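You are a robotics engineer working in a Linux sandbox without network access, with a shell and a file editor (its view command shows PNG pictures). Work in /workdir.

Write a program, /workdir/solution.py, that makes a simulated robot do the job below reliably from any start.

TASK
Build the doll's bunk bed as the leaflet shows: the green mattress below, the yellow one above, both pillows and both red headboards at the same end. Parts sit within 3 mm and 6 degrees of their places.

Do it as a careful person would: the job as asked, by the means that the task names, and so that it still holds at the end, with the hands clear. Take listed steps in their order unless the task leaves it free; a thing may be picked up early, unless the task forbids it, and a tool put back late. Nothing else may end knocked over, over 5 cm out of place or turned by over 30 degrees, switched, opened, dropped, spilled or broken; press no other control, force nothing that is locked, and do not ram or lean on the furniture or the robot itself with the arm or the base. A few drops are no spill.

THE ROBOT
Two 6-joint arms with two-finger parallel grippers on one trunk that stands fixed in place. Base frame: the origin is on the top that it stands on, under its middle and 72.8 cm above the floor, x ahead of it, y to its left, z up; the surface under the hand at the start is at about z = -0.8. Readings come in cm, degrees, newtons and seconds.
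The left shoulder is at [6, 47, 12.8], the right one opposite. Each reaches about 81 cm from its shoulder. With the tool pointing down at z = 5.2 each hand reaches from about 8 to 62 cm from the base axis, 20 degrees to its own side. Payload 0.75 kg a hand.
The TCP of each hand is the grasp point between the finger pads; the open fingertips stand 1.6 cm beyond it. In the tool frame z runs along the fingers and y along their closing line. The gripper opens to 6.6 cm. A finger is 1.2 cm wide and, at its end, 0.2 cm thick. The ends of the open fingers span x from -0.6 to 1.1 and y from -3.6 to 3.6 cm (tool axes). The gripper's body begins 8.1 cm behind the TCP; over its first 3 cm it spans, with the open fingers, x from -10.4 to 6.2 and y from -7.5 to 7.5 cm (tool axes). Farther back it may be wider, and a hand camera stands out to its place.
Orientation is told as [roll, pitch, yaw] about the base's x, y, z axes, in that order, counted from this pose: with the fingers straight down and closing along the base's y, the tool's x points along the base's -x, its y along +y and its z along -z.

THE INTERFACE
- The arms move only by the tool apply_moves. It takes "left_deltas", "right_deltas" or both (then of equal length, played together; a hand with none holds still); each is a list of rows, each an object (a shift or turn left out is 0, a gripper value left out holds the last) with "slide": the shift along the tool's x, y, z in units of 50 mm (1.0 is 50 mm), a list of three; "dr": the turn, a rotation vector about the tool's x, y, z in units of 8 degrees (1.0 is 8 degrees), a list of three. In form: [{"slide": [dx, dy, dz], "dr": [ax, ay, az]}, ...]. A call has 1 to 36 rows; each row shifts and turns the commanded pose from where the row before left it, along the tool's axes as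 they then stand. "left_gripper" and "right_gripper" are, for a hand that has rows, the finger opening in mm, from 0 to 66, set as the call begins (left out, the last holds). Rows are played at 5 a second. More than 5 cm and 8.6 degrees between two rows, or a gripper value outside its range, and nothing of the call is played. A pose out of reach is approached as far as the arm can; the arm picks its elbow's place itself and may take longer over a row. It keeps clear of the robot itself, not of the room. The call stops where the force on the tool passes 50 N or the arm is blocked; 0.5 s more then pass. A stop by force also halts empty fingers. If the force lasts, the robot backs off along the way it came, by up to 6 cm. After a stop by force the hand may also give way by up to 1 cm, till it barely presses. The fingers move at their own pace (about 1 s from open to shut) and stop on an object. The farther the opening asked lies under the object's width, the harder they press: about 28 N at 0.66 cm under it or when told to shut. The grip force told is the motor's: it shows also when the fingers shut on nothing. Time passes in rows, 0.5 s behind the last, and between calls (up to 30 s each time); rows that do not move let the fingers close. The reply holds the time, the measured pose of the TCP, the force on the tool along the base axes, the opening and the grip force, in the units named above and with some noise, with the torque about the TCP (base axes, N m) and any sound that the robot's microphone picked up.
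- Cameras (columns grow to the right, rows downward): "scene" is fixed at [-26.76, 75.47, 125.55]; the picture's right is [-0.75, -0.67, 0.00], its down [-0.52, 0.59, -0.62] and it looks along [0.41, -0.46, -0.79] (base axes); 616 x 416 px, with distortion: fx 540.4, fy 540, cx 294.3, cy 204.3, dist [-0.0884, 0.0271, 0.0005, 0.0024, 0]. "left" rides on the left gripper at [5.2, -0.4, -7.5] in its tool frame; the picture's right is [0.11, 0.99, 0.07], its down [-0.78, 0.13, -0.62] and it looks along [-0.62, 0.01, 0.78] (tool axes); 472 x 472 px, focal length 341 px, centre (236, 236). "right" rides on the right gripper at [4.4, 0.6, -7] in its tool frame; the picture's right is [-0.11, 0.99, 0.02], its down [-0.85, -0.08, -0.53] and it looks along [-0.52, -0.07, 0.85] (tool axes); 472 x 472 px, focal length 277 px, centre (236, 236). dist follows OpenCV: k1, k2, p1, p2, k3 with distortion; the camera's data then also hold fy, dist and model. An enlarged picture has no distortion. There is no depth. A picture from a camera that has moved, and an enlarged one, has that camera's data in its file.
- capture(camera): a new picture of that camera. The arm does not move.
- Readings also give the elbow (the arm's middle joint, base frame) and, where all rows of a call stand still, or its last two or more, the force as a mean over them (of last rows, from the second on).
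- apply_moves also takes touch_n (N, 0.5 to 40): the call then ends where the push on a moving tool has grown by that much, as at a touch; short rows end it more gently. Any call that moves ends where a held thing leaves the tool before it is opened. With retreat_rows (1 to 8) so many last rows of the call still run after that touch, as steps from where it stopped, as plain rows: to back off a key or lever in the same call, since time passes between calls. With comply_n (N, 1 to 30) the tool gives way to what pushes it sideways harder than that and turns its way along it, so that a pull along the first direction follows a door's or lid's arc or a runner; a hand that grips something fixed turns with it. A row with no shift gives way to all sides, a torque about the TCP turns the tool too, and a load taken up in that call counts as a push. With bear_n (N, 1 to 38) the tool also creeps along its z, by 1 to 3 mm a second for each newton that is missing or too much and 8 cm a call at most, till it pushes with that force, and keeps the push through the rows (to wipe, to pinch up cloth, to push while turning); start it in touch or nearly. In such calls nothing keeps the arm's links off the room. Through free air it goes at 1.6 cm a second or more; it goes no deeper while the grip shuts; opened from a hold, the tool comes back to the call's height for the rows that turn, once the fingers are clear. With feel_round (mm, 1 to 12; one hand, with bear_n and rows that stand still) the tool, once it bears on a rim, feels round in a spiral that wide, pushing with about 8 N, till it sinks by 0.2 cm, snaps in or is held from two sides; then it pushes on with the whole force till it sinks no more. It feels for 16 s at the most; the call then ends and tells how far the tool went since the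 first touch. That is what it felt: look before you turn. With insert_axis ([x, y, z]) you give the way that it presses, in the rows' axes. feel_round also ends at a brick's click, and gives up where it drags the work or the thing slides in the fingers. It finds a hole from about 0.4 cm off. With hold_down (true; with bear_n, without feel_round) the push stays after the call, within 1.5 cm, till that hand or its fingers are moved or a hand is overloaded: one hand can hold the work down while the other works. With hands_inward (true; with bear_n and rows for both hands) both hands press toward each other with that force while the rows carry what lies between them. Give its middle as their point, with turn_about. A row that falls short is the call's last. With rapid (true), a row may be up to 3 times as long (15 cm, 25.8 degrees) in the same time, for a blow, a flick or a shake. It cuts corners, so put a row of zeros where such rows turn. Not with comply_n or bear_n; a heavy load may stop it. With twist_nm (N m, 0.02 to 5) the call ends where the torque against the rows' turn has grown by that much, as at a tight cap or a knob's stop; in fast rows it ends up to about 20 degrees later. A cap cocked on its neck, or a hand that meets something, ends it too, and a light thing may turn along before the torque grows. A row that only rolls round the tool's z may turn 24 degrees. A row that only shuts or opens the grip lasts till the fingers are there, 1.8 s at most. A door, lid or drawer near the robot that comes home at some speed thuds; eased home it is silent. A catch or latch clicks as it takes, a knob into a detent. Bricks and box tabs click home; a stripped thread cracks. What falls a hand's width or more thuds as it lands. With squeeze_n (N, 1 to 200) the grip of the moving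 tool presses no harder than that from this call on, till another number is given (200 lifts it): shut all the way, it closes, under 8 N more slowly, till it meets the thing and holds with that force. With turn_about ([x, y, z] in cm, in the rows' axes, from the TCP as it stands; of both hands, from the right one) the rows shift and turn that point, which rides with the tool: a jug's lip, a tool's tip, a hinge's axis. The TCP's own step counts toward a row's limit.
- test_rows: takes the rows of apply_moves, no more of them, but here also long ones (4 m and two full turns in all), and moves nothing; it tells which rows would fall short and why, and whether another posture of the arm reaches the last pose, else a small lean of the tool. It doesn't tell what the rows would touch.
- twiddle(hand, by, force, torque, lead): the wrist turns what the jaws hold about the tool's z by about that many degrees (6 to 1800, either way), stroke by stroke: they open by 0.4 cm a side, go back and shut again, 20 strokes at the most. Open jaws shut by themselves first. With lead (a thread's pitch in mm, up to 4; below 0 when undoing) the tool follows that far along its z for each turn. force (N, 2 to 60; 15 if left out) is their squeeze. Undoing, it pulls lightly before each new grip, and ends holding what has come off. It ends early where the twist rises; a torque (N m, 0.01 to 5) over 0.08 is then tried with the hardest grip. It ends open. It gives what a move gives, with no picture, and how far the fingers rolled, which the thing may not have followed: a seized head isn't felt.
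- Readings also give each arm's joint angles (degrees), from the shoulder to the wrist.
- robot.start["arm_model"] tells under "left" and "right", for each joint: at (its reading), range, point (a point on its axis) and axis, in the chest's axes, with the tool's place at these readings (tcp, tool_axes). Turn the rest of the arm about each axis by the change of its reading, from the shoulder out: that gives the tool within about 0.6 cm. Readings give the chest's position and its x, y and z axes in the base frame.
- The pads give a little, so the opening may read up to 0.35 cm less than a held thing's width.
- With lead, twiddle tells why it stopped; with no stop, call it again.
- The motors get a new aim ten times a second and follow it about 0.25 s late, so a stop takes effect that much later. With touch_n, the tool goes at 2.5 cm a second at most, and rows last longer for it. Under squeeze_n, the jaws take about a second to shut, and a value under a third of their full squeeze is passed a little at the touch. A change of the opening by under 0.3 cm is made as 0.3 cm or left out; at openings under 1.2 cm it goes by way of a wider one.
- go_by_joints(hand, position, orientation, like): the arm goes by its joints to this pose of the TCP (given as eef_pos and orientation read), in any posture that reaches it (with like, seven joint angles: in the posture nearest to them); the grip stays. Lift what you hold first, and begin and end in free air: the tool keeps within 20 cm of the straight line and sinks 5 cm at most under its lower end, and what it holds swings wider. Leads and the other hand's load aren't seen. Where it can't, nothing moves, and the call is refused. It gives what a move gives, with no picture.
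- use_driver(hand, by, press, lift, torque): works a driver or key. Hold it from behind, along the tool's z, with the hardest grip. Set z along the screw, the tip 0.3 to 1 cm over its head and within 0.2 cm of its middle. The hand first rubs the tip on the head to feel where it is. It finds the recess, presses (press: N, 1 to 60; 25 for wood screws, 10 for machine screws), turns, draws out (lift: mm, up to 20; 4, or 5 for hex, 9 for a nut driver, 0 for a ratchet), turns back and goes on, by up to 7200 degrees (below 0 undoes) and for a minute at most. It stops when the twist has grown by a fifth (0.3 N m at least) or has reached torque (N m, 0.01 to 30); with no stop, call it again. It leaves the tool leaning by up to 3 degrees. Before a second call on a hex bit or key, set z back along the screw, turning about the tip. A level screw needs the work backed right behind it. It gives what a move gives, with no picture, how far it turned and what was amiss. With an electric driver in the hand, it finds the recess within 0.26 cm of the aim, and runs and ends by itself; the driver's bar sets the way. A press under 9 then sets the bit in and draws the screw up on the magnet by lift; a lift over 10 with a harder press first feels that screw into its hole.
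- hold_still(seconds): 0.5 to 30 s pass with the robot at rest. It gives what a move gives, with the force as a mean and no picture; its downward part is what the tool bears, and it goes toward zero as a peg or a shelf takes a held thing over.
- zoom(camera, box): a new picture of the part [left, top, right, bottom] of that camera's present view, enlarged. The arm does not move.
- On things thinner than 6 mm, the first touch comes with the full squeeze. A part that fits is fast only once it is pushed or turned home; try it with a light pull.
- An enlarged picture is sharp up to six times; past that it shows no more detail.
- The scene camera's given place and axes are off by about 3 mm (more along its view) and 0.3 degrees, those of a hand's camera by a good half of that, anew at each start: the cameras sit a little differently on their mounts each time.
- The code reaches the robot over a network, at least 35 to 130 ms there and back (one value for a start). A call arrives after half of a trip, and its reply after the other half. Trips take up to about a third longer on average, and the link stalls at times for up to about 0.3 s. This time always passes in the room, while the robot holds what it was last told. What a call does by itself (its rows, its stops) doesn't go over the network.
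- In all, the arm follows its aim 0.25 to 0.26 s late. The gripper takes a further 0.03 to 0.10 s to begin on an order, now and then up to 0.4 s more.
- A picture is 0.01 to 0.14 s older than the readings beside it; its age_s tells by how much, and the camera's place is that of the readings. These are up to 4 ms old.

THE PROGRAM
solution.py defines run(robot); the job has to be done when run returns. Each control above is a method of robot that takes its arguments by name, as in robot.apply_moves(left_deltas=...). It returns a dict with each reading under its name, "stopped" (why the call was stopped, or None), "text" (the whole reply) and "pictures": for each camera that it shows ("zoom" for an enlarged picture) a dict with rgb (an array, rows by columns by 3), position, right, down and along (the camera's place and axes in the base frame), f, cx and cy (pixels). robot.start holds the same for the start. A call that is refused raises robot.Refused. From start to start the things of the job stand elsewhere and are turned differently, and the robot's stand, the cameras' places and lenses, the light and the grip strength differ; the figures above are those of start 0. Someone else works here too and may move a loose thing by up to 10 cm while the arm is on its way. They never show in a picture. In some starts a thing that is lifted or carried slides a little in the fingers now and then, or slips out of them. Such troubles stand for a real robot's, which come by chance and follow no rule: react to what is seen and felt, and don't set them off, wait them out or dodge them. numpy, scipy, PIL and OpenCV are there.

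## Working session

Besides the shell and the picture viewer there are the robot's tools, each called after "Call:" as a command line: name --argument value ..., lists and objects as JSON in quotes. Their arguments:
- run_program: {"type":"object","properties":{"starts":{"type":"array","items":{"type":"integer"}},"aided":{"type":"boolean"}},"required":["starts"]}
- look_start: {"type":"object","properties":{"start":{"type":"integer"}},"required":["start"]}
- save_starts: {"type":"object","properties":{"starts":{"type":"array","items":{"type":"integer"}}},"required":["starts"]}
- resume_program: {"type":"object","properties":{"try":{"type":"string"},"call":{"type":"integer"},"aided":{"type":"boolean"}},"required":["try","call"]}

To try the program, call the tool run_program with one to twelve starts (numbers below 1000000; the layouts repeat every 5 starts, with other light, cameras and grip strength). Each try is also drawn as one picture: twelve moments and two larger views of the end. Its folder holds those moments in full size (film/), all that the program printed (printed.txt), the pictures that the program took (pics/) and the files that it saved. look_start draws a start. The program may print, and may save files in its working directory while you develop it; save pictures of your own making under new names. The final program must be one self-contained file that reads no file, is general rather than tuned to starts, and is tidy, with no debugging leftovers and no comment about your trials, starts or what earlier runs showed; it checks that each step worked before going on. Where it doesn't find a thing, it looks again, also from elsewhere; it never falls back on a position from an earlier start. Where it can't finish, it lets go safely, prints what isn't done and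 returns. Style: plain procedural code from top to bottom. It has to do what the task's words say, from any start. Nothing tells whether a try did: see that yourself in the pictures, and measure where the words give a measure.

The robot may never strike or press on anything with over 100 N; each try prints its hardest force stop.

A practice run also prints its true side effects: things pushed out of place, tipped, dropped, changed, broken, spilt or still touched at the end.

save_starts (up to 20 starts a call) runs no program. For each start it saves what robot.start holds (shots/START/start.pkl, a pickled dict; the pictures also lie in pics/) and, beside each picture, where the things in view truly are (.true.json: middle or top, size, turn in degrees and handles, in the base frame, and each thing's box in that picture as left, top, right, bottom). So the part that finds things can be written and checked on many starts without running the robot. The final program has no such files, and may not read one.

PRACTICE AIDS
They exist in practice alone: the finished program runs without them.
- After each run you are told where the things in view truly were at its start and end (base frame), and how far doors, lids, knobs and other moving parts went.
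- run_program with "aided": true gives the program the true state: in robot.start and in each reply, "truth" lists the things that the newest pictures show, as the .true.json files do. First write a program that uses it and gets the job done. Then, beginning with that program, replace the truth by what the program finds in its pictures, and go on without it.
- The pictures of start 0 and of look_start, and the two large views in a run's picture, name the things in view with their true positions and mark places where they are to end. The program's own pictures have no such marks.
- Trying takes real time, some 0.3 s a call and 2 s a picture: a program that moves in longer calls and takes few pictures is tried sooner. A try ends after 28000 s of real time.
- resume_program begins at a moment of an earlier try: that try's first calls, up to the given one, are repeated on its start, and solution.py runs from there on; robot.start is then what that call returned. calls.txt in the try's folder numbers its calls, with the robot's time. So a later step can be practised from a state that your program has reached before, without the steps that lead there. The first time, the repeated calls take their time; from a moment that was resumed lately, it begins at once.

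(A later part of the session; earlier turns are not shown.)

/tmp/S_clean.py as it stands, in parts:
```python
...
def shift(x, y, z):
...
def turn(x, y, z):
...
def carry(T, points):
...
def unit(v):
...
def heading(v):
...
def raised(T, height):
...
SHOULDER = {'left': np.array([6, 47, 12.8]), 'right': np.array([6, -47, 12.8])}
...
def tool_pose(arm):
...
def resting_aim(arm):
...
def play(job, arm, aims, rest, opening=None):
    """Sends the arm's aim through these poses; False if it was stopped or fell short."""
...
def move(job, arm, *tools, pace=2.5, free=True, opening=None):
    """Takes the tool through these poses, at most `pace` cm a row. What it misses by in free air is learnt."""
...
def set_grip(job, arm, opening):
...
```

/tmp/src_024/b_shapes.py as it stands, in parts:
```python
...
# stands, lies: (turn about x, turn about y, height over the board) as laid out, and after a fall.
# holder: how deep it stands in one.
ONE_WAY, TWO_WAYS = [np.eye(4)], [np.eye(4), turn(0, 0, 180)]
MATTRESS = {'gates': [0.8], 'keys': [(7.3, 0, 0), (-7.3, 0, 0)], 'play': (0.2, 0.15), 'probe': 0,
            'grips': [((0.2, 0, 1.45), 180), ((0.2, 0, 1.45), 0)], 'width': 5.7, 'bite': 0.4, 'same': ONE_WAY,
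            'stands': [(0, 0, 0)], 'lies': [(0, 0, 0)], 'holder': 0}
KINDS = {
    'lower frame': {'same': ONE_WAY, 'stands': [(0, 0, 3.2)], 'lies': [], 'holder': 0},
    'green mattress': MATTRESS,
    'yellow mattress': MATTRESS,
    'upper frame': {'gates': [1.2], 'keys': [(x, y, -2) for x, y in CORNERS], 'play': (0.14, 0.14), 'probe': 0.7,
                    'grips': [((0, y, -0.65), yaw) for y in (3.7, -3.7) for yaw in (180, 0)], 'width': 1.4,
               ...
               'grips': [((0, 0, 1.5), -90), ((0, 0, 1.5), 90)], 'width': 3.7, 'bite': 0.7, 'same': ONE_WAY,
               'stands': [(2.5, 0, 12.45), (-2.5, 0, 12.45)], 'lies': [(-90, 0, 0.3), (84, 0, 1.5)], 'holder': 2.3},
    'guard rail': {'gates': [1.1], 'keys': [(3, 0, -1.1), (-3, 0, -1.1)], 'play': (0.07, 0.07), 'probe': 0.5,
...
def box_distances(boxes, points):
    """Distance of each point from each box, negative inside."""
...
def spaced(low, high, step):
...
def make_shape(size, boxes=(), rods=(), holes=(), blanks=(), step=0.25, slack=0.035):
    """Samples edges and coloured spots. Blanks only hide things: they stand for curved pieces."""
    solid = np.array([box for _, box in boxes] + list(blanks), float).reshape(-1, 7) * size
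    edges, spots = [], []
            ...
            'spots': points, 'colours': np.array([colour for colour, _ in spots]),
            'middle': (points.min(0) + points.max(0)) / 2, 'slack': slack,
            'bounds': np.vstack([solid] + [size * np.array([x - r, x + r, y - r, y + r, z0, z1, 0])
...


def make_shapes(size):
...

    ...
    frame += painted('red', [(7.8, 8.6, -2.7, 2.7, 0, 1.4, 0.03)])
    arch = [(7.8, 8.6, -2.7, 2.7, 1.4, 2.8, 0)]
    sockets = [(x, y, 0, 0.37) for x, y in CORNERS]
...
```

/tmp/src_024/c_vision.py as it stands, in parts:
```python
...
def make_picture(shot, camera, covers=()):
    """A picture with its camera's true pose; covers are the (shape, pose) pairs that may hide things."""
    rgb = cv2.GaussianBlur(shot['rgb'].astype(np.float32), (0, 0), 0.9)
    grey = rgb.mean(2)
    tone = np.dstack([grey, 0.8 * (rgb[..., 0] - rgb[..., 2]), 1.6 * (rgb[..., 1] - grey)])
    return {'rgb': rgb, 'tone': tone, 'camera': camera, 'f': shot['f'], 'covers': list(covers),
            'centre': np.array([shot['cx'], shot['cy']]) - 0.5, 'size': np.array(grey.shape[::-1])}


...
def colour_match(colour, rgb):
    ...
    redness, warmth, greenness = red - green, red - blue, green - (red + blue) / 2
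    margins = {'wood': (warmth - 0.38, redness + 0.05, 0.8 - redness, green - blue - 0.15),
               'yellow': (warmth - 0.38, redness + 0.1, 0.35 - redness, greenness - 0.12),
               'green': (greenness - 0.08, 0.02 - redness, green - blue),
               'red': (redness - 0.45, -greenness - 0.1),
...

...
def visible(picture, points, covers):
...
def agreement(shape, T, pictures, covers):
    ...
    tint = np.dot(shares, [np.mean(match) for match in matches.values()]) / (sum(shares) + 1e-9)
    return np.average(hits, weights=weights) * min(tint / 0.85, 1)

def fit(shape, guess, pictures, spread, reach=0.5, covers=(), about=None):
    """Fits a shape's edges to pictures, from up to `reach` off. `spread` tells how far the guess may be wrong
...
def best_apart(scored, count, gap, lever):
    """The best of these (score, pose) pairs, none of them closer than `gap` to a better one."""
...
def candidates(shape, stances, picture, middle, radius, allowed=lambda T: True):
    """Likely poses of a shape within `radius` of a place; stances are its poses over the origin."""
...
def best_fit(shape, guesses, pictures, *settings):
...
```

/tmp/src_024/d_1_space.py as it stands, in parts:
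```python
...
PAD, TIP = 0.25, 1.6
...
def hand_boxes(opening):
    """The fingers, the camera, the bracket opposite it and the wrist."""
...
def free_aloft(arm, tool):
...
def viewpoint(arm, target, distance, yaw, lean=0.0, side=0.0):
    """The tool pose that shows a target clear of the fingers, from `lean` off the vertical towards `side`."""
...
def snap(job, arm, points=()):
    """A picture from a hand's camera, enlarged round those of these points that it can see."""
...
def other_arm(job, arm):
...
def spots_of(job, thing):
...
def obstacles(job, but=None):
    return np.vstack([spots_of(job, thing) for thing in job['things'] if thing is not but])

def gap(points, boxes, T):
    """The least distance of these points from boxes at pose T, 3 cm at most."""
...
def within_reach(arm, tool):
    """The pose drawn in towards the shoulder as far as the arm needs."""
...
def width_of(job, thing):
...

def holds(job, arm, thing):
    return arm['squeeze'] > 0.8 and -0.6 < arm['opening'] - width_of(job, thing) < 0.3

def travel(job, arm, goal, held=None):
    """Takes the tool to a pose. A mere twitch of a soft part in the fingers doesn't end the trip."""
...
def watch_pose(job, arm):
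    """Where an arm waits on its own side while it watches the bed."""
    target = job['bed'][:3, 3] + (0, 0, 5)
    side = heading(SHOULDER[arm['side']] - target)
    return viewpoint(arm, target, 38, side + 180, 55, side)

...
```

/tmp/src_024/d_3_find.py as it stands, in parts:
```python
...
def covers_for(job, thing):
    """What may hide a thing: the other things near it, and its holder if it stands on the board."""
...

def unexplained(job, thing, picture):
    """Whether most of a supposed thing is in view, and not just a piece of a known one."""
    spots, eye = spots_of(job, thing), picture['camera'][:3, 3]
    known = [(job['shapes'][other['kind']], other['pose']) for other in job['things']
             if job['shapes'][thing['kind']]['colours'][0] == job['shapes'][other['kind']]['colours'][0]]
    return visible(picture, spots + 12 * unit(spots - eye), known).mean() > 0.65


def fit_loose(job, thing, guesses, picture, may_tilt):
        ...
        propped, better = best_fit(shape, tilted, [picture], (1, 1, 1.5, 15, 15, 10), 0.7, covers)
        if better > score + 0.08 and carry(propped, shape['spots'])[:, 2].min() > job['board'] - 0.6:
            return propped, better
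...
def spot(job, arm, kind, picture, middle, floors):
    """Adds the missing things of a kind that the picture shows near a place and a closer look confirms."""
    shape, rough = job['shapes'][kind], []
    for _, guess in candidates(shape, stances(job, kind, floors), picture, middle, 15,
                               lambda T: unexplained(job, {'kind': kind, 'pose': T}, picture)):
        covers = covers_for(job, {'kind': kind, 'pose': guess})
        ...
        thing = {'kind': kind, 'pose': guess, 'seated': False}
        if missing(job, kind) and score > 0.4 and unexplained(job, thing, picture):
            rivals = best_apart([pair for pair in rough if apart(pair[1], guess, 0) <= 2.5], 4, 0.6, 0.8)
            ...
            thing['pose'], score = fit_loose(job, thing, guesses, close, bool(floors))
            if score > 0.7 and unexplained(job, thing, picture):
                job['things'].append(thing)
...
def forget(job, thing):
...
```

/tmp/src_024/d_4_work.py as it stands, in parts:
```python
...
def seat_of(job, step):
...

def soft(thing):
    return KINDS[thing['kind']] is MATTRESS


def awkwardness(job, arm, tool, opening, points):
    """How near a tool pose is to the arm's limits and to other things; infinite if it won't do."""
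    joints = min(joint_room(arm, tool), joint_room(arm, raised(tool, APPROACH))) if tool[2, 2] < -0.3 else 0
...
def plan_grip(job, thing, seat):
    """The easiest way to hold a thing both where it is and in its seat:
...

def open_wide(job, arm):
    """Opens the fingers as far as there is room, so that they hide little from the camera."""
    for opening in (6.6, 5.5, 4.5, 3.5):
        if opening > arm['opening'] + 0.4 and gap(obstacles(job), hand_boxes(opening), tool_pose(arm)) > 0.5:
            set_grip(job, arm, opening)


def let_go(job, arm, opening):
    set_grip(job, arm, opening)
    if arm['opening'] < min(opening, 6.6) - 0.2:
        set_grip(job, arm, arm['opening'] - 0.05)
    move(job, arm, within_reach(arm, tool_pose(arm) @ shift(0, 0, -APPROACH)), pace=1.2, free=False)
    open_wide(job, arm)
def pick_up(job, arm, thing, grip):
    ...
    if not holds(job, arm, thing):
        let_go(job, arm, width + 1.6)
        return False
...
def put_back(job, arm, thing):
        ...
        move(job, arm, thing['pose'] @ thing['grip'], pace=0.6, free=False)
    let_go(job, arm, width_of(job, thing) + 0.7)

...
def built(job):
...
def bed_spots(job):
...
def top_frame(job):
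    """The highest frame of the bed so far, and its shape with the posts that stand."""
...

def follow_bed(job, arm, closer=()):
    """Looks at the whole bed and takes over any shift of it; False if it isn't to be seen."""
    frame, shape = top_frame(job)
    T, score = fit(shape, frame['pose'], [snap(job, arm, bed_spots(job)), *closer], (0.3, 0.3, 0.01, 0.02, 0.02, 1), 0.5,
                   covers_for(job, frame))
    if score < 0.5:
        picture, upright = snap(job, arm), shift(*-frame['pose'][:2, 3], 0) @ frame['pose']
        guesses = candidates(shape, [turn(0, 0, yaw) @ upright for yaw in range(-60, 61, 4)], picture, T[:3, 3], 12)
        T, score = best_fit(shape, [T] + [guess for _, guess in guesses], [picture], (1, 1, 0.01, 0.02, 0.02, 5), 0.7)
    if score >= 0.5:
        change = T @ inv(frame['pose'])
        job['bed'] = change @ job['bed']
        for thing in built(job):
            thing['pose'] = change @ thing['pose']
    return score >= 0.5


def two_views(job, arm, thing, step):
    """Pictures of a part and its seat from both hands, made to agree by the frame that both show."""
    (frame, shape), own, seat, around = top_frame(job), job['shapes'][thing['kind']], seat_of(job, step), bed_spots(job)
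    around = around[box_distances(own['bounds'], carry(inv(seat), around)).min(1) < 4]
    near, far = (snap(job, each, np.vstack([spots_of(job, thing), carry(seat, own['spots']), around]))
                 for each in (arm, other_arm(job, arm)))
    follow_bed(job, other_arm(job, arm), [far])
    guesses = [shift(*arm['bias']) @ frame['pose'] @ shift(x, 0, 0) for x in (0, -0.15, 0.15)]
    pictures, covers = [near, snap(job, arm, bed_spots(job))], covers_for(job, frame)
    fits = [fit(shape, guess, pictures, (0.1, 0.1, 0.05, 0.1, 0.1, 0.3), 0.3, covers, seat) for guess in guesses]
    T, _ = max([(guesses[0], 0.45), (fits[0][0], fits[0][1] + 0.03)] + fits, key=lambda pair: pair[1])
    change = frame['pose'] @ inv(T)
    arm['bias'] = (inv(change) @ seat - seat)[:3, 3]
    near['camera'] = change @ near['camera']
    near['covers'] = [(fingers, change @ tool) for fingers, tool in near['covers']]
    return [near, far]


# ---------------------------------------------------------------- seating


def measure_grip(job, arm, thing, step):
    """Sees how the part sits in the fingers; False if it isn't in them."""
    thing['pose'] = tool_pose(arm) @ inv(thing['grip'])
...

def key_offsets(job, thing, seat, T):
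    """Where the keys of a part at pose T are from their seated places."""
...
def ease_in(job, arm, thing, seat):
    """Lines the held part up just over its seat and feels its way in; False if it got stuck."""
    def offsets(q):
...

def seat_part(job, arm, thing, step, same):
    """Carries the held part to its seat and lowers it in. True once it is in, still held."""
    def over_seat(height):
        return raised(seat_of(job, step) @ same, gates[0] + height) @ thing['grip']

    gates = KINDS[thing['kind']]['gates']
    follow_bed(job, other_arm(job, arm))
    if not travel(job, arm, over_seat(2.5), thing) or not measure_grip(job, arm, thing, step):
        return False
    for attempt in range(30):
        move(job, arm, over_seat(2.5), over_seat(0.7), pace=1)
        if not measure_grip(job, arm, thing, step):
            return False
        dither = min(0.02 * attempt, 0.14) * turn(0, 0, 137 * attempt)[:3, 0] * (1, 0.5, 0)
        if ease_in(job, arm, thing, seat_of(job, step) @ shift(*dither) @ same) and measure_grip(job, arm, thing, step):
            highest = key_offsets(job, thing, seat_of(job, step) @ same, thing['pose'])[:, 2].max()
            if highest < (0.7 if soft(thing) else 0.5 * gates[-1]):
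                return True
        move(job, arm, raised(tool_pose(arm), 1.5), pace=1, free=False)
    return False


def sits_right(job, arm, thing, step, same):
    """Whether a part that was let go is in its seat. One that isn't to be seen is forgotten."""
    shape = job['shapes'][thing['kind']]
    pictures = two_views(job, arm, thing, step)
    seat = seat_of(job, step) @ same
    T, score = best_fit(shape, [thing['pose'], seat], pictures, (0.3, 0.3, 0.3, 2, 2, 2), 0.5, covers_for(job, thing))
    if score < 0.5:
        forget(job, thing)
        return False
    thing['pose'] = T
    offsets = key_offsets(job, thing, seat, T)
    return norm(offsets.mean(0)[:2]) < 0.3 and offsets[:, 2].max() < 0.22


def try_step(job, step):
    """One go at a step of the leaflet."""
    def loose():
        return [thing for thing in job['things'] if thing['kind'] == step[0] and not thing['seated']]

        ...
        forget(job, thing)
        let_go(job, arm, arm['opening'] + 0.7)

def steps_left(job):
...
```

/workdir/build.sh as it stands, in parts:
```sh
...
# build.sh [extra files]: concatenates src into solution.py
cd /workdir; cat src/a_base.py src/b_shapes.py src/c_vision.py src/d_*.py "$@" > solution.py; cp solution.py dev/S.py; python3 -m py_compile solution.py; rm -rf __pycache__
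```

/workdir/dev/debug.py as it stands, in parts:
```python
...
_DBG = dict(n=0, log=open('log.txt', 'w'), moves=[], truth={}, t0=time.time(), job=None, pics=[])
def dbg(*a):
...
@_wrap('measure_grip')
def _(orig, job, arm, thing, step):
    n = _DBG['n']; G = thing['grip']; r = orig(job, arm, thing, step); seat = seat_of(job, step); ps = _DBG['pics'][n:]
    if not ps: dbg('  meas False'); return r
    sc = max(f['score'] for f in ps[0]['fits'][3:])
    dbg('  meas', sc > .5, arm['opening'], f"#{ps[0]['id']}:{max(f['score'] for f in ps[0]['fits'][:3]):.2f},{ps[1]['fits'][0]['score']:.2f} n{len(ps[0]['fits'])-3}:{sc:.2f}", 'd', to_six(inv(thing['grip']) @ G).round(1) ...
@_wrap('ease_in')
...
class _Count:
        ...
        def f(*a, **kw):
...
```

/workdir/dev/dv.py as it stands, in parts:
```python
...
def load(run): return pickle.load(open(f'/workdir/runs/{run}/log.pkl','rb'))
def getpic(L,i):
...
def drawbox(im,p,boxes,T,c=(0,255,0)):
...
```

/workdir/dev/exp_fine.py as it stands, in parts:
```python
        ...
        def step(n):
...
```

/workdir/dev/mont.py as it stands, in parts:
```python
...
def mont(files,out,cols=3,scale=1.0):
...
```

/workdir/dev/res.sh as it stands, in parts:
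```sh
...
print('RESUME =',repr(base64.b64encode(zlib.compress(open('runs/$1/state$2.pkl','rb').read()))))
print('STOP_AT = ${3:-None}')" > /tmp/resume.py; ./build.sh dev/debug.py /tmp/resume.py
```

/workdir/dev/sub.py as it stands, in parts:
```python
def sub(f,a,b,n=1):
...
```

```bash
cd /workdir/dev && cat sub.py && cat > e1.py <<'E'
from sub import sub
B,C,S,F,W=['b_shapes.py','c_vision.py','d_1_space.py','d_3_find.py','d_4_work.py']
sub(C,"""    margins = {'wood': (warmth - 0.38, redness + 0.05, 0.8 - redness, green - blue - 0.15),
               'yellow': (warmth - 0.38, redness + 0.1, 0.35 - redness, greenness - 0.12),
               'green': (greenness - 0.08, 0.02 - redness, green - blue),""",
"""    margins = {'wood': (warmth - 0.36, redness + 0.05, 0.8 - redness, green - blue - 0.12),
               'yellow': (redness + warmth / 2 - 0.17, warmth - 0.34, 0.45 - redness, greenness - 0.03),
               'green': (0.14 - redness - warmth / 2, greenness - 0.05, green - blue + 0.02),""")
sub(C,"""'covers': list(covers),
            'centre'""","""'covers': list(covers), 'full_tint': 0.85,
            'centre'""")
sub(C,"min(tint / 0.85, 1)","min(tint / pictures[0]['full_tint'], 1)")
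sub(C,'''covers are the (shape, pose) pairs that may hide things."""''','''covers are the (shape, pose) pairs that may hide things,
    full_tint is the share of a thing that has to be of the right colour."""''')
sub(B,"""            'middle': (points.min(0)""","""            'hull': np.vstack([points] + [list(product(box[:2], spaced(*box[2:4], 0.5), box[5:6])) for box in solid[len(boxes):]]),
            'middle': (points.min(0)""")
sub(B,"""arch = [(7.8, 8.6, -2.7, 2.7, 1.4, 2.8, 0)]""","""arch = [(7.8, 8.6, -half, half, 1.4, top, 0) for half, top in ((2.7, 1.9), (2.1, 2.4), (1.2, 2.8))]""")
sub(S,"""    return np.vstack([spots_of(job, thing) for thing in job['things'] if thing is not but])""",
"""    return np.vstack([carry(thing['pose'], job['shapes'][thing['kind']]['hull'])
                      for thing in job['things'] if thing is not but])""")
sub(S,"""def holds(job, arm, thing):
    return arm['squeeze'] > 0.8 and -0.6 < arm['opening'] - width_of(job, thing) < 0.3""",
"""def soft(thing):
    return KINDS[thing['kind']] is MATTRESS


def holds(job, arm, thing):
    return arm['squeeze'] > 0.8 and -0.2 < width_of(job, thing) - arm['opening'] < (0.6 if soft(thing) else 0.32)""")
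sub(W,"""def soft(thing):
    return KINDS[thing['kind']] is MATTRESS


""","")
sub(S,"""    \"\"\"Where an arm waits on its own side while it watches the bed.\"\"\"
    target = job['bed'][:3, 3] + (0, 0, 5)
    side = heading(SHOULDER[arm['side']] - target)
    return viewpoint(arm, target, 38, side + 180, 55, side)""",
"""    \"\"\"Where an arm waits on its own side while it watches the bed, as far to the front as there is room.\"\"\"
    for side in np.sign(SHOULDER[arm['side']][1]) * np.arange(142, 100, -8):
        view = viewpoint(arm, job['bed'][:3, 3] + (0, 0, 5), 38, side + 180, 55, side)
        if free_aloft(arm, view):
            break
    return view""")
sub(F,'''def unexplained(job, thing, picture):
    """Whether most of a supposed thing is in view, and not just a piece of a known one."""
    spots, eye = spots_of(job, thing), picture['camera'][:3, 3]
    known = [(job['shapes'][other['kind']], other['pose']) for other in job['things']
             if job['shapes'][thing['kind']]['colours'][0] == job['shapes'][other['kind']]['colours'][0]]
    return visible(picture, spots + 12 * unit(spots - eye), known).mean() > 0.65
''','''def plausible(job, thing, picture, share):
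    """Whether this share of a supposed thing is in view, neither behind a known thing nor just a piece of one."""
    spots, colour = spots_of(job, thing), job['shapes'][thing['kind']]['colours'][0]
    known = [(job['shapes'][other['kind']], other['pose']) for other in job['things']]
    alike = [(shape, T) for shape, T in known if shape['colours'][0] == colour]
    beyond = spots + 12 * unit(spots - picture['camera'][:3, 3])
    return (visible(picture, spots, known) & visible(picture, beyond, alike)).mean() > share
''')
sub(F,"if better > score + 0.08 and","if better > max(score + 0.08, 0.72) and")
sub(F,"shape, rough = job['shapes'][kind], []","shape, rough, share = job['shapes'][kind], [], 0.85 if floors else 0.65")
sub(F,"unexplained(job, {'kind': kind, 'pose': T}, picture)","plausible(job, {'kind': kind, 'pose': T}, picture, share)")
sub(F,"score > 0.4 and unexplained(job, thing, picture)","score > 0.4 and plausible(job, thing, picture, share)")
sub(F,"score > 0.7 and unexplained(job, thing, picture)","score > 0.7 and plausible(job, thing, picture, share)")
E
python3 e1.py; python3 dv.py 024_start9 2 -1.6 190 196
```

```text
def sub(f,a,b,n=1):
    f='/workdir/'+f; s=open(f).read(); assert a in s,(f,a); open(f,'w').write(s.replace(a,b) if n==0 else s.replace(a,b,n))Traceback (most recent call last):
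  File "/workdir/dev/e1.py", line 3, in <module>
    sub(C,"""    margins = {'wood': (warmth - 0.38, redness + 0.05, 0.8 - redness, green - blue - 0.15),
    ~~~^^^^^^^^^^^^^^^^^^^^^^^^^^^^^^^^^^^^^^^^^^^^^^^^^^^^^^^^^^^^^^^^^^^^^^^^^^^^^^^^^^^^^^^^^^^^^^^^^
                   'yellow': (warmth - 0.38, redness + 0.1, 0.35 - redness, greenness - 0.12),
                   ^^^^^^^^^^^^^^^^^^^^^^^^^^^^^^^^^^^^^^^^^^^^^^^^^^^^^^^^^^^^^^^^^^^^^^^^^^^
    ...<2 lines>...
                   'yellow': (redness + warmth / 2 - 0.17, warmth - 0.34, 0.45 - redness, greenness - 0.03),
                   ^^^^^^^^^^^^^^^^^^^^^^^^^^^^^^^^^^^^^^^^^^^^^^^^^^^^^^^^^^^^^^^^^^^^^^^^^^^^^^^^^^^^^^^^^
                   'green': (0.14 - redness - warmth / 2, greenness - 0.05, green - blue + 0.02),""")
                   ^^^^^^^^^^^^^^^^^^^^^^^^^^^^^^^^^^^^^^^^^^^^^^^^^^^^^^^^^^^^^^^^^^^^^^^^^^^^^^^^^^
  File "/workdir/dev/sub.py", line 2, in sub
    f='/workdir/'+f; s=open(f).read(); assert a in s,(f,a); open(f,'w').write(s.replace(a,b) if n==0 else s.replace(a,b,n))
                       ~~~~^^^
FileNotFoundError: [Errno 2] No such file or directory: '/workdir/c_vision.py'
```

View /workdir/pics/m.png

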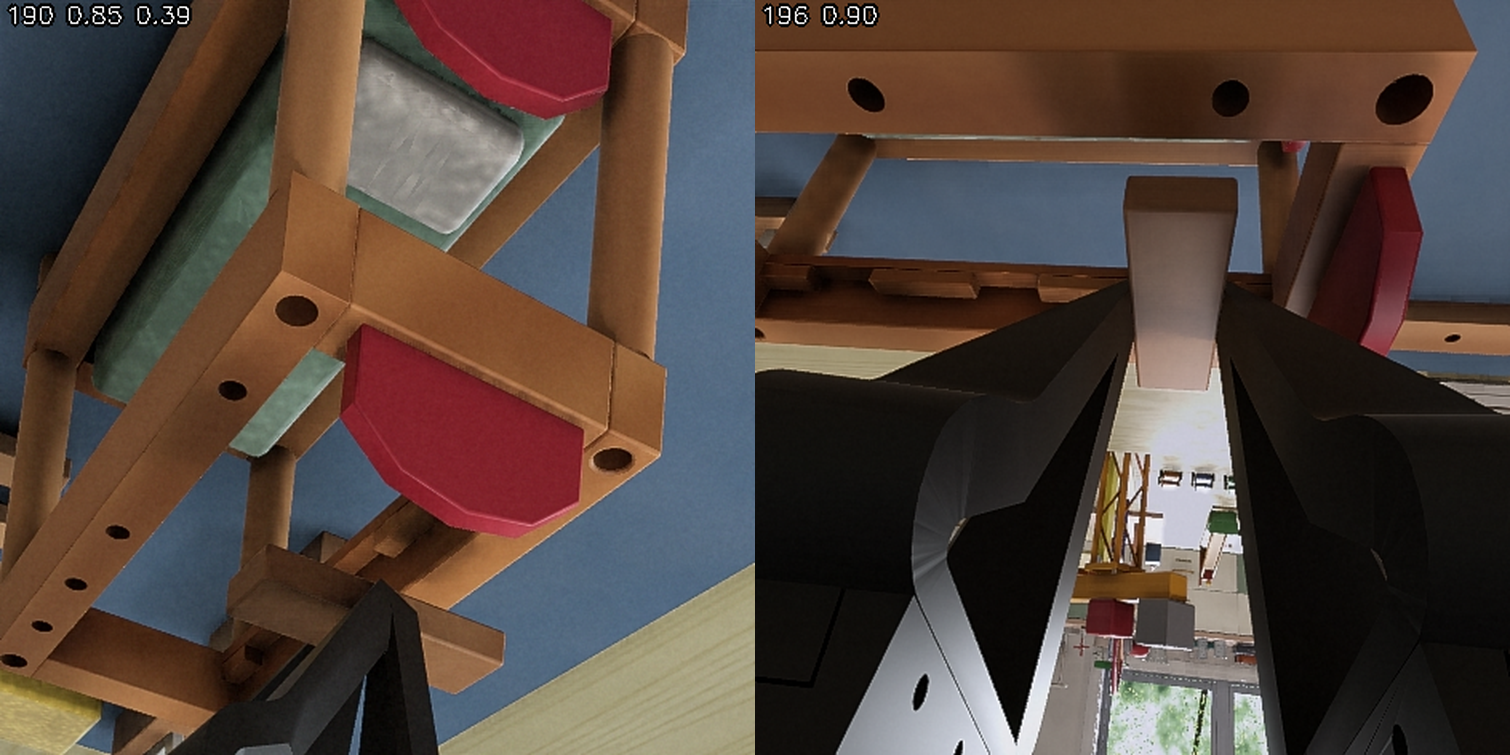

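```bash
cd /workdir/dev && sed -i "s/^B,C,S,F,W=.*/B,C,S,F,W=['src\/'+f for f in('b_shapes.py','c_vision.py','d_1_space.py','d_3_find.py','d_4_work.py')]/; s/((2.7, 1.9), (2.1, 2.4), (1.2, 2.8))/((2.7, 2), (2.2, 2.5), (1.4, 2.8))/" e1.py && python3 e1.py && cat > e2.py <<'E'
from sub import sub
B,C,S,F,W=['src/'+f for f in('b_shapes.py','c_vision.py','d_1_space.py','d_3_find.py','d_4_work.py')]
sub(W,'''def open_wide(job, arm):
    """Opens the fingers as far as there is room, so that they hide little from the camera."""
    for opening in (6.6, 5.5, 4.5, 3.5):
        if opening > arm['opening'] + 0.4 and gap(obstacles(job), hand_boxes(opening), tool_pose(arm)) > 0.5:
            set_grip(job, arm, opening)


def let_go(job, arm, opening):
    set_grip(job, arm, opening)
    if arm['opening'] < min(opening, 6.6) - 0.2:
        set_grip(job, arm, arm['opening'] - 0.05)
''','''def widest_opening(job, arm, openings, but=None):
    """The first of these openings that the fingers have room for, or else the last."""
    points, tool = obstacles(job, but), tool_pose(arm)
    return next((opening for opening in openings if gap(points, hand_boxes(opening), tool) > 0.5), openings[-1])


def open_wide(job, arm):
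    """Opens the fingers as far as there is room, so that they hide little from the camera."""
    opening = widest_opening(job, arm, (6.6, 5.5, 4.5, 3.5, 0))
    if opening > arm['opening'] + 0.4:
        set_grip(job, arm, opening)


def let_go(job, arm, thing):
    """Stops pressing, opens the fingers and draws them off a thing."""
    held = max(arm['opening'], width_of(job, thing))
    opening = widest_opening(job, arm, np.minimum(held + np.array([2.4, 1.8, 1.2, 0.7]), 6.6), thing)
    play(job, arm, [resting_aim(arm)], 1)
    set_grip(job, arm, opening)
    if arm['opening'] < opening - 0.2:
        set_grip(job, arm, arm['opening'] - 0.05)
''')
sub(W,"let_go(job, arm, width + 1.6)","let_go(job, arm, thing)")
sub(W,"let_go(job, arm, width_of(job, thing) + 0.7)","let_go(job, arm, thing)",0)
sub(W,"let_go(job, arm, arm['opening'] + 0.7)","let_go(job, arm, thing)")
s=open('/workdir/'+W).read()
a=s.index('def follow_bed');b=s.index('def key_offsets')
s=s[:a]+'''def follow_bed(job, arm, closer=()):
    """Looks at the whole bed and takes over any shift of it; False if it isn't to be seen."""
    def refit(guess, pictures):
        change = guess @ inv(frame['pose'])
        covers = [(cover, change @ T) for cover, T in covers_for(job, frame)]
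        return fit(shape, guess, pictures, (0.3, 0.3, 0.03, 0.15, 0.15, 1.5), 0.5, covers)

    frame, shape = top_frame(job)
    T, score = refit(frame['pose'], [snap(job, arm, bed_spots(job)), *closer])
    if score < 0.55:
        picture, upright = snap(job, arm), shift(*-frame['pose'][:2, 3], 0) @ frame['pose']
        guesses = candidates(shape, [turn(0, 0, yaw) @ upright for yaw in range(-60, 61, 4)], picture, T[:3, 3], 12)
        rough = [refit(guess, [picture])[::-1] for _, guess in guesses + [(score, T)]]
        for _, guess in best_apart(rough, 3, 1, 5):
            close = snap(job, arm, carry(guess @ inv(frame['pose']), bed_spots(job)))
            T, score = max((T, score), refit(guess, [close]), key=lambda pair: pair[1])
    if score >= 0.55:
        change = shift(*T[:2, 3], frame['pose'][2, 3]) @ turn(0, 0, heading(T[:, 0])) @ inv(frame['pose'])
        job['bed'] = change @ job['bed']
        for thing in built(job):
            thing['pose'] = change @ thing['pose']
    return score >= 0.55


def two_views(job, arm, thing, step, afresh):
    """Pictures of a part and its seat from both hands, made to agree by the frame that both show; none if the bed
    isn't to be seen. What the hands disagree by is kept as the arm's bias, and is only sought widely `afresh`."""
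    (frame, shape), own, seat, around = top_frame(job), job['shapes'][thing['kind']], seat_of(job, step), bed_spots(job)
    around = around[box_distances(own['bounds'], carry(inv(seat), around)).min(1) < 4]
    near, far = (snap(job, each, np.vstack([spots_of(job, thing), carry(seat, own['spots']), around]))
                 for each in (arm, other_arm(job, arm)))
    near['full_tint'] = 0.45
    if not follow_bed(job, other_arm(job, arm), [far]):
        return []
    covers, bias = covers_for(job, frame), shift(*arm['bias'])
    T, _ = fit(shape, frame['pose'], [far], (0.04, 0.04, 0.04, 0.2, 0.2, 0.2), 0.15, covers, seat)
    far['camera'] = frame['pose'] @ inv(T) @ far['camera']
    pictures, covers = [near, snap(job, arm, bed_spots(job))], [(cover, bias @ T) for cover, T in covers]
    fits = [fit(shape, bias @ frame['pose'] @ shift(x, 0, 0), pictures, (0.07, 0.07, 0.05, 0.15, 0.15, 0.3),
                0.3 if afresh else 0.18, covers, seat) for x in ((0, -0.25, 0.25, -0.5, 0.5) if afresh else (0,))]
    T, _ = max([(bias @ frame['pose'], 0.5), (fits[0][0], fits[0][1] + 0.08)] + fits, key=lambda pair: pair[1])
    change = frame['pose'] @ inv(T)
    arm['bias'] = (inv(change) @ seat - seat)[:3, 3]
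    near['camera'] = change @ near['camera']
    near['covers'] = [(fingers, change @ tool) for fingers, tool in near['covers']]
    return [near, far]


# ---------------------------------------------------------------- seating


def measure_grip(job, arm, thing, step, afresh=False):
    """Sees how the part sits in the fingers; False if it isn't to be seen in them."""
    thing['pose'] = tool_pose(arm) @ inv(thing['grip'])
    pictures = holds(job, arm, thing) and two_views(job, arm, thing, step, afresh)
    if not pictures:
        return False
    shape, covers, tool = job['shapes'][thing['kind']], covers_for(job, thing), tool_pose(arm)
    T, score = fit(shape, thing['pose'], pictures, (0.3, 0.15, 0.3, 1.5, 4, 1.5), 0.35, covers, tool)
    for enough, swings in ((0.68, (-8, 0, 8)), (0.55, (-32, -24, -16, 16, 24, 32))):
        if score < enough:
            slides = [tool @ shift(x, 0, z) @ turn(0, swing, 0) @ inv(thing['grip'])
                      for x, z, swing in product((-0.6, 0, 0.6), (-0.5, 0, 0.6), swings)]
            slid, better = best_fit(shape, [T] + slides, pictures, (0.5, 0.15, 0.5, 1.5, 8, 1.5), 0.5, covers, tool)
            T, score = (slid, better) if better > score + 0.05 else (T, score)
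    if score > 0.5:
        thing['pose'], thing['grip'] = T, inv(T) @ tool
        if soft(thing):
            thing['grip'][2, 3] = max(thing['grip'][2, 3], TIP + 1.3)
    return score > 0.5


'''+s[b:]
a=s.index('def seat_part');b=s.index('def try_step')
s=s[:a]+'''def seat_part(job, arm, thing, step, same):
    """Carries the held part to its seat and lowers it in. True once it is in, still held."""
    def aimed_seat(aside=(0, 0, 0)):
        return seat_of(job, step) @ shift(*aside) @ same @ kind.get('slant', np.eye(4))

    def over_seat(height, ahead=0):
        return aimed_seat((0, ahead, kind['gates'][0] + height)) @ thing['grip']

    kind = KINDS[thing['kind']]
    if not follow_bed(job, other_arm(job, arm)):
        return False
    for attempt in range(24):
        if attempt % 6 == 0 and not (travel(job, arm, over_seat(2.5, kind.get('stand_off', 0)), thing)
                                     and measure_grip(job, arm, thing, step, afresh=True)):
            return False
        move(job, arm, over_seat(2.5), over_seat(0.7), pace=1)
        if not measure_grip(job, arm, thing, step):
            return False
        dither = min(0.02 * attempt, 0.14) * turn(0, 0, 137 * attempt)[:3, 0] * (1, 0.5, 0)
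        if ease_in(job, arm, thing, aimed_seat(dither)) and (
                soft(thing) or measure_grip(job, arm, thing, step)
                and key_offsets(job, thing, aimed_seat(), thing['pose'])[:, 2].max() < 0.5 * kind['gates'][-1]):
            return True
        move(job, arm, raised(tool_pose(arm), 1.5), pace=1, free=False)
    return False


def sits_right(job, arm, thing, step, same):
    """Whether a part that was let go is in its seat, by a second look if need be. One that is gone is forgotten."""
    shape, seen = job['shapes'][thing['kind']], False
    for _ in range(2):
        pictures, seat = two_views(job, arm, thing, step, True), seat_of(job, step) @ same
        if pictures:
            T, score = best_fit(shape, [thing['pose'], seat], pictures, (0.3, 0.3, 0.3, 2, 2, 2), 0.5,
                                covers_for(job, thing))
            if score > 0.5:
                thing['pose'], offsets, seen = T, key_offsets(job, thing, seat, T), True
                if norm(offsets.mean(0) / (0.3, 0.3, 0.22)) < 1 and offsets[:, 2].max() < (0.4 if soft(thing) else 0.25):
                    return True
        move(job, arm, within_reach(arm, raised(tool_pose(arm), 4)))
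        open_wide(job, arm)
    if not seen:
        forget(job, thing)
    return False


'''+s[b:]
open('/workdir/'+W,'w').write(s)
sub(B,"""'lies': [(-90, 0, 0.3), (84, 0, 1.5)], 'holder': 2.3},""","""'lies': [(-90, 0, 0.3), (84, 0, 1.5)], 'holder': 2.3,
               'stand_off': 2.5, 'slant': shift(0, -1, -1) @ turn(1.8, 0, 0) @ shift(0, 1, 1)},""")
sub(B,"""# holder: how deep it stands in one.""","""# holder: how deep it stands in one. stand_off, slant: they keep its foot clear of the rails on the way down.""")
D='dev/debug.py'
sub(D,"def _(orig, job, arm, thing, step):\n    n = _DBG['n']; G = thing['grip']; r = orig(job, arm, thing, step);","def _(orig, job, arm, thing, step, **k):\n    n = _DBG['n']; G = thing['grip']; r = orig(job, arm, thing, step, **k);")
sub(D,"""    if not ps: dbg('  meas False'); return r
    sc = max(f['score'] for f in ps[0]['fits'][3:])
""","""    if not ps or not ps[0]['fits']: dbg('  meas False'); return r
    m = 5 if k else 1; sc = max(f['score'] for f in ps[0]['fits'][m:])
""")
sub(D,"""{max(f['score'] for f in ps[0]['fits'][:3]):.2f},{ps[1]['fits'][0]['score']:.2f} n{len(ps[0]['fits'])-3}""","""{'/'.join('%d' % (100 * f['score']) for f in ps[0]['fits'][:m])},{ps[1]['fits'][0]['score']:.2f} n{len(ps[0]['fits'])-m}""")
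E
python3 e2.py; cat > a.py <<'E'
from dv import *
import glob
for run in ['024_start10','024_start8','024_start9']:
  seen=set()
  for st in sorted(glob.glob(f'../runs/{run}/state*.pkl'),key=lambda s:int(s.split('state')[1][:-4])):
    job=pickle.load(open(st,'rb'))[1];job['shapes']=make_shapes(job['size']);step=steps_left(job)[0]
    if step in seen: continue
    seen.add(step);t=time.time()
    P=[(plan_grip(job,t_,seat_of(job,step)),t_) for t_ in job['things'] if t_['kind']==step[0] and not t_['seated']]
    P=[p for p in P if p[0]]
    if not P: print(run,step,'NONE');continue
    r,th=min(P,key=lambda p:p[0][0]);tool=seat_of(job,step)@r[4]@r[3];w=width_of(job,th)
    print(run[-2:],step[0][:6],step[2],round(r[0],2),r[1]['side'],round(np.degrees(np.arcsin(r[3][2,0]))),[round(float(gap(obstacles(job,th),hand_boxes(min(6.6,w+e)),tool)),2) for e in(0,.7,1.2,1.8,2.4)],'%.1fs'%(time.time()-t))
E
python3 a.py
```

```text
10 green  (0, 0, -0.8) 0.59 left -5 [0.45, 0.2, 0.19, 0.19, 0.19] 0.1s
10 post (-8.2, -3.7, 3.6) 0.24 left -10 [3.0, 3.0, 3.0, 3.0, 3.0] 3.0s
10 post (-8.2, 3.7, 3.6) 0.06 left -5 [3.0, 2.91, 2.72, 2.5, 2.29] 2.4s
10 post (8.2, -3.7, 3.6) 0.06 left -5 [2.04, 1.96, 1.84, 1.73, 1.67] 1.8s
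10 post (8.2, 3.7, 3.6) 0.07 left -5 [2.04, 1.96, 1.84, 1.73, 1.67] 0.9s
10 upper  (0, 0, 9.2) 0.23 left -5 [3.0, 3.0, 3.0, 3.0, 3.0] 0.2s
024_start10 ('slat', 'upper frame', (5, 0, -1.2)) NONE
10 slat (0, 0, -1.2) 0.29 right -5 [1.31, 1.31, 1.31, 1.31, 1.18] 0.1s
10 slat (-5, 0, -1.2) 1.35 right -5 [0.64, 0.39, 0.25, -0.05, -0.29] 0.1s
10 yellow (0, 0, -0.8) 1.26 right -5 [0.44, 0.17, 0.16, 0.16, 0.16] 0.1s
10 guard  (2.6, 3.7, 0) 0.29 right -5 [0.68, 0.39, 0.27, 0.27, 0.28] 0.1s
10 ladder (-4.5, 4.78, 0) 1.38 right -5 [0.22, -0.13, -0.15, -0.19, -0.27] 0.1s
t8 green  (0, 0, -0.8) 0.64 left -5 [0.45, 0.2, 0.19, 0.19, 0.19] 0.1s
t8 post (-8.2, -3.7, 3.6) 0.37 left -10 [3.0, 3.0, 3.0, 3.0, 3.0] 3.0s
t8 post (-8.2, 3.7, 3.6) 0.12 left -5 [3.0, 3.0, 3.0, 2.93, 2.72] 2.4s
t8 post (8.2, -3.7, 3.6) 0.11 left -5 [1.99, 1.89, 1.8, 1.72, 1.67] 1.9s
t8 post (8.2, 3.7, 3.6) 0.06 left -5 [2.1, 1.96, 1.88, 1.8, 1.75] 1.0s
t8 upper  (0, 0, 9.2) 0.84 left -5 [3.0, 3.0, 3.0, 3.0, 3.0] 0.2s
024_start8 ('slat', 'upper frame', (5, 0, -1.2)) NONE
t8 slat (0, 0, -1.2) 0.24 right -5 [1.31, 1.31, 1.31, 1.31, 1.19] 0.2s
t8 slat (-5, 0, -1.2) 2.74 right -25 [0.48, 0.2, -0.05, -0.07, -0.24] 0.1s
t8 yellow (0, 0, -0.8) 1.19 right -5 [0.44, 0.17, 0.16, 0.16, 0.16] 0.1s
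t8 guard  (2.6, 3.7, 0) 0.25 right -5 [0.68, 0.39, 0.28, 0.28, 0.28] 0.1s
t8 ladder (-4.5, 4.78, 0) 1.44 right -5 [0.22, -0.13, -0.15, -0.19, -0.27] 0.1s
t9 green  (0, 0, -0.8) 0.63 left -5 [0.47, 0.22, 0.2, 0.2, 0.2] 0.1s
t9 post (-8.2, -3.7, 3.6) 0.2 left -5 [3.0, 3.0, 3.0, 3.0, 3.0] 3.0s
t9 post (-8.2, 3.7, 3.6) 0.13 left -5 [3.0, 2.98, 2.78, 2.55, 2.34] 2.3s
t9 post (8.2, -3.7, 3.6) 0.13 left -5 [2.11, 2.02, 1.9, 1.79, 1.73] 1.6s
t9 post (8.2, 3.7, 3.6) 0.04 left -5 [2.16, 2.02, 1.94, 1.86, 1.81] 0.8s
t9 upper  (0, 0, 9.2) 0.79 left -5 [3.0, 3.0, 3.0, 3.0, 3.0] 0.2s
024_start9 ('slat', 'upper frame', (5, 0, -1.2)) NONE
t9 slat (0, 0, -1.2) 0.53 right -5 [1.35, 1.35, 1.35, 1.35, 1.24] 0.2s
t9 slat (-5, 0, -1.2) 1.66 right -5 [0.66, 0.39, 0.28, -0.02, -0.3] 0.1s
t9 yellow (0, 0, -0.8) 1.24 right -5 [0.46, 0.19, 0.17, 0.17, 0.17] 0.1s
t9 guard  (2.6, 3.7, 0) 0.55 right -10 [0.7, 0.4, 0.27, 0.27, 0.32] 0.1s
t9 ladder (-4.5, 4.78, 0) 1.35 right -5 [0.24, -0.11, -0.16, -0.21, -0.27] 0.1s
```

```bash
cd /workdir/dev && cat > a.py <<'E'
from dv import *
ims=[]
for run,i in(('024_start10',299),('024_start6',200),('024_start9',208),('024_start6',196)):
    L=load(run);p=getpic(L,i);im=p['raw'].copy()
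    for sh,T in p['covers']:
        if (norm((T-p['camera'])[:3,3])>15)==(i in(299,200)): drawbox(im,p,sh['boxes'][:12],T)
    ims+= [im]
mont(ims,'/workdir/pics/m.png',2,1.6)
E
python3 a.py
```

```text
(no output)
```

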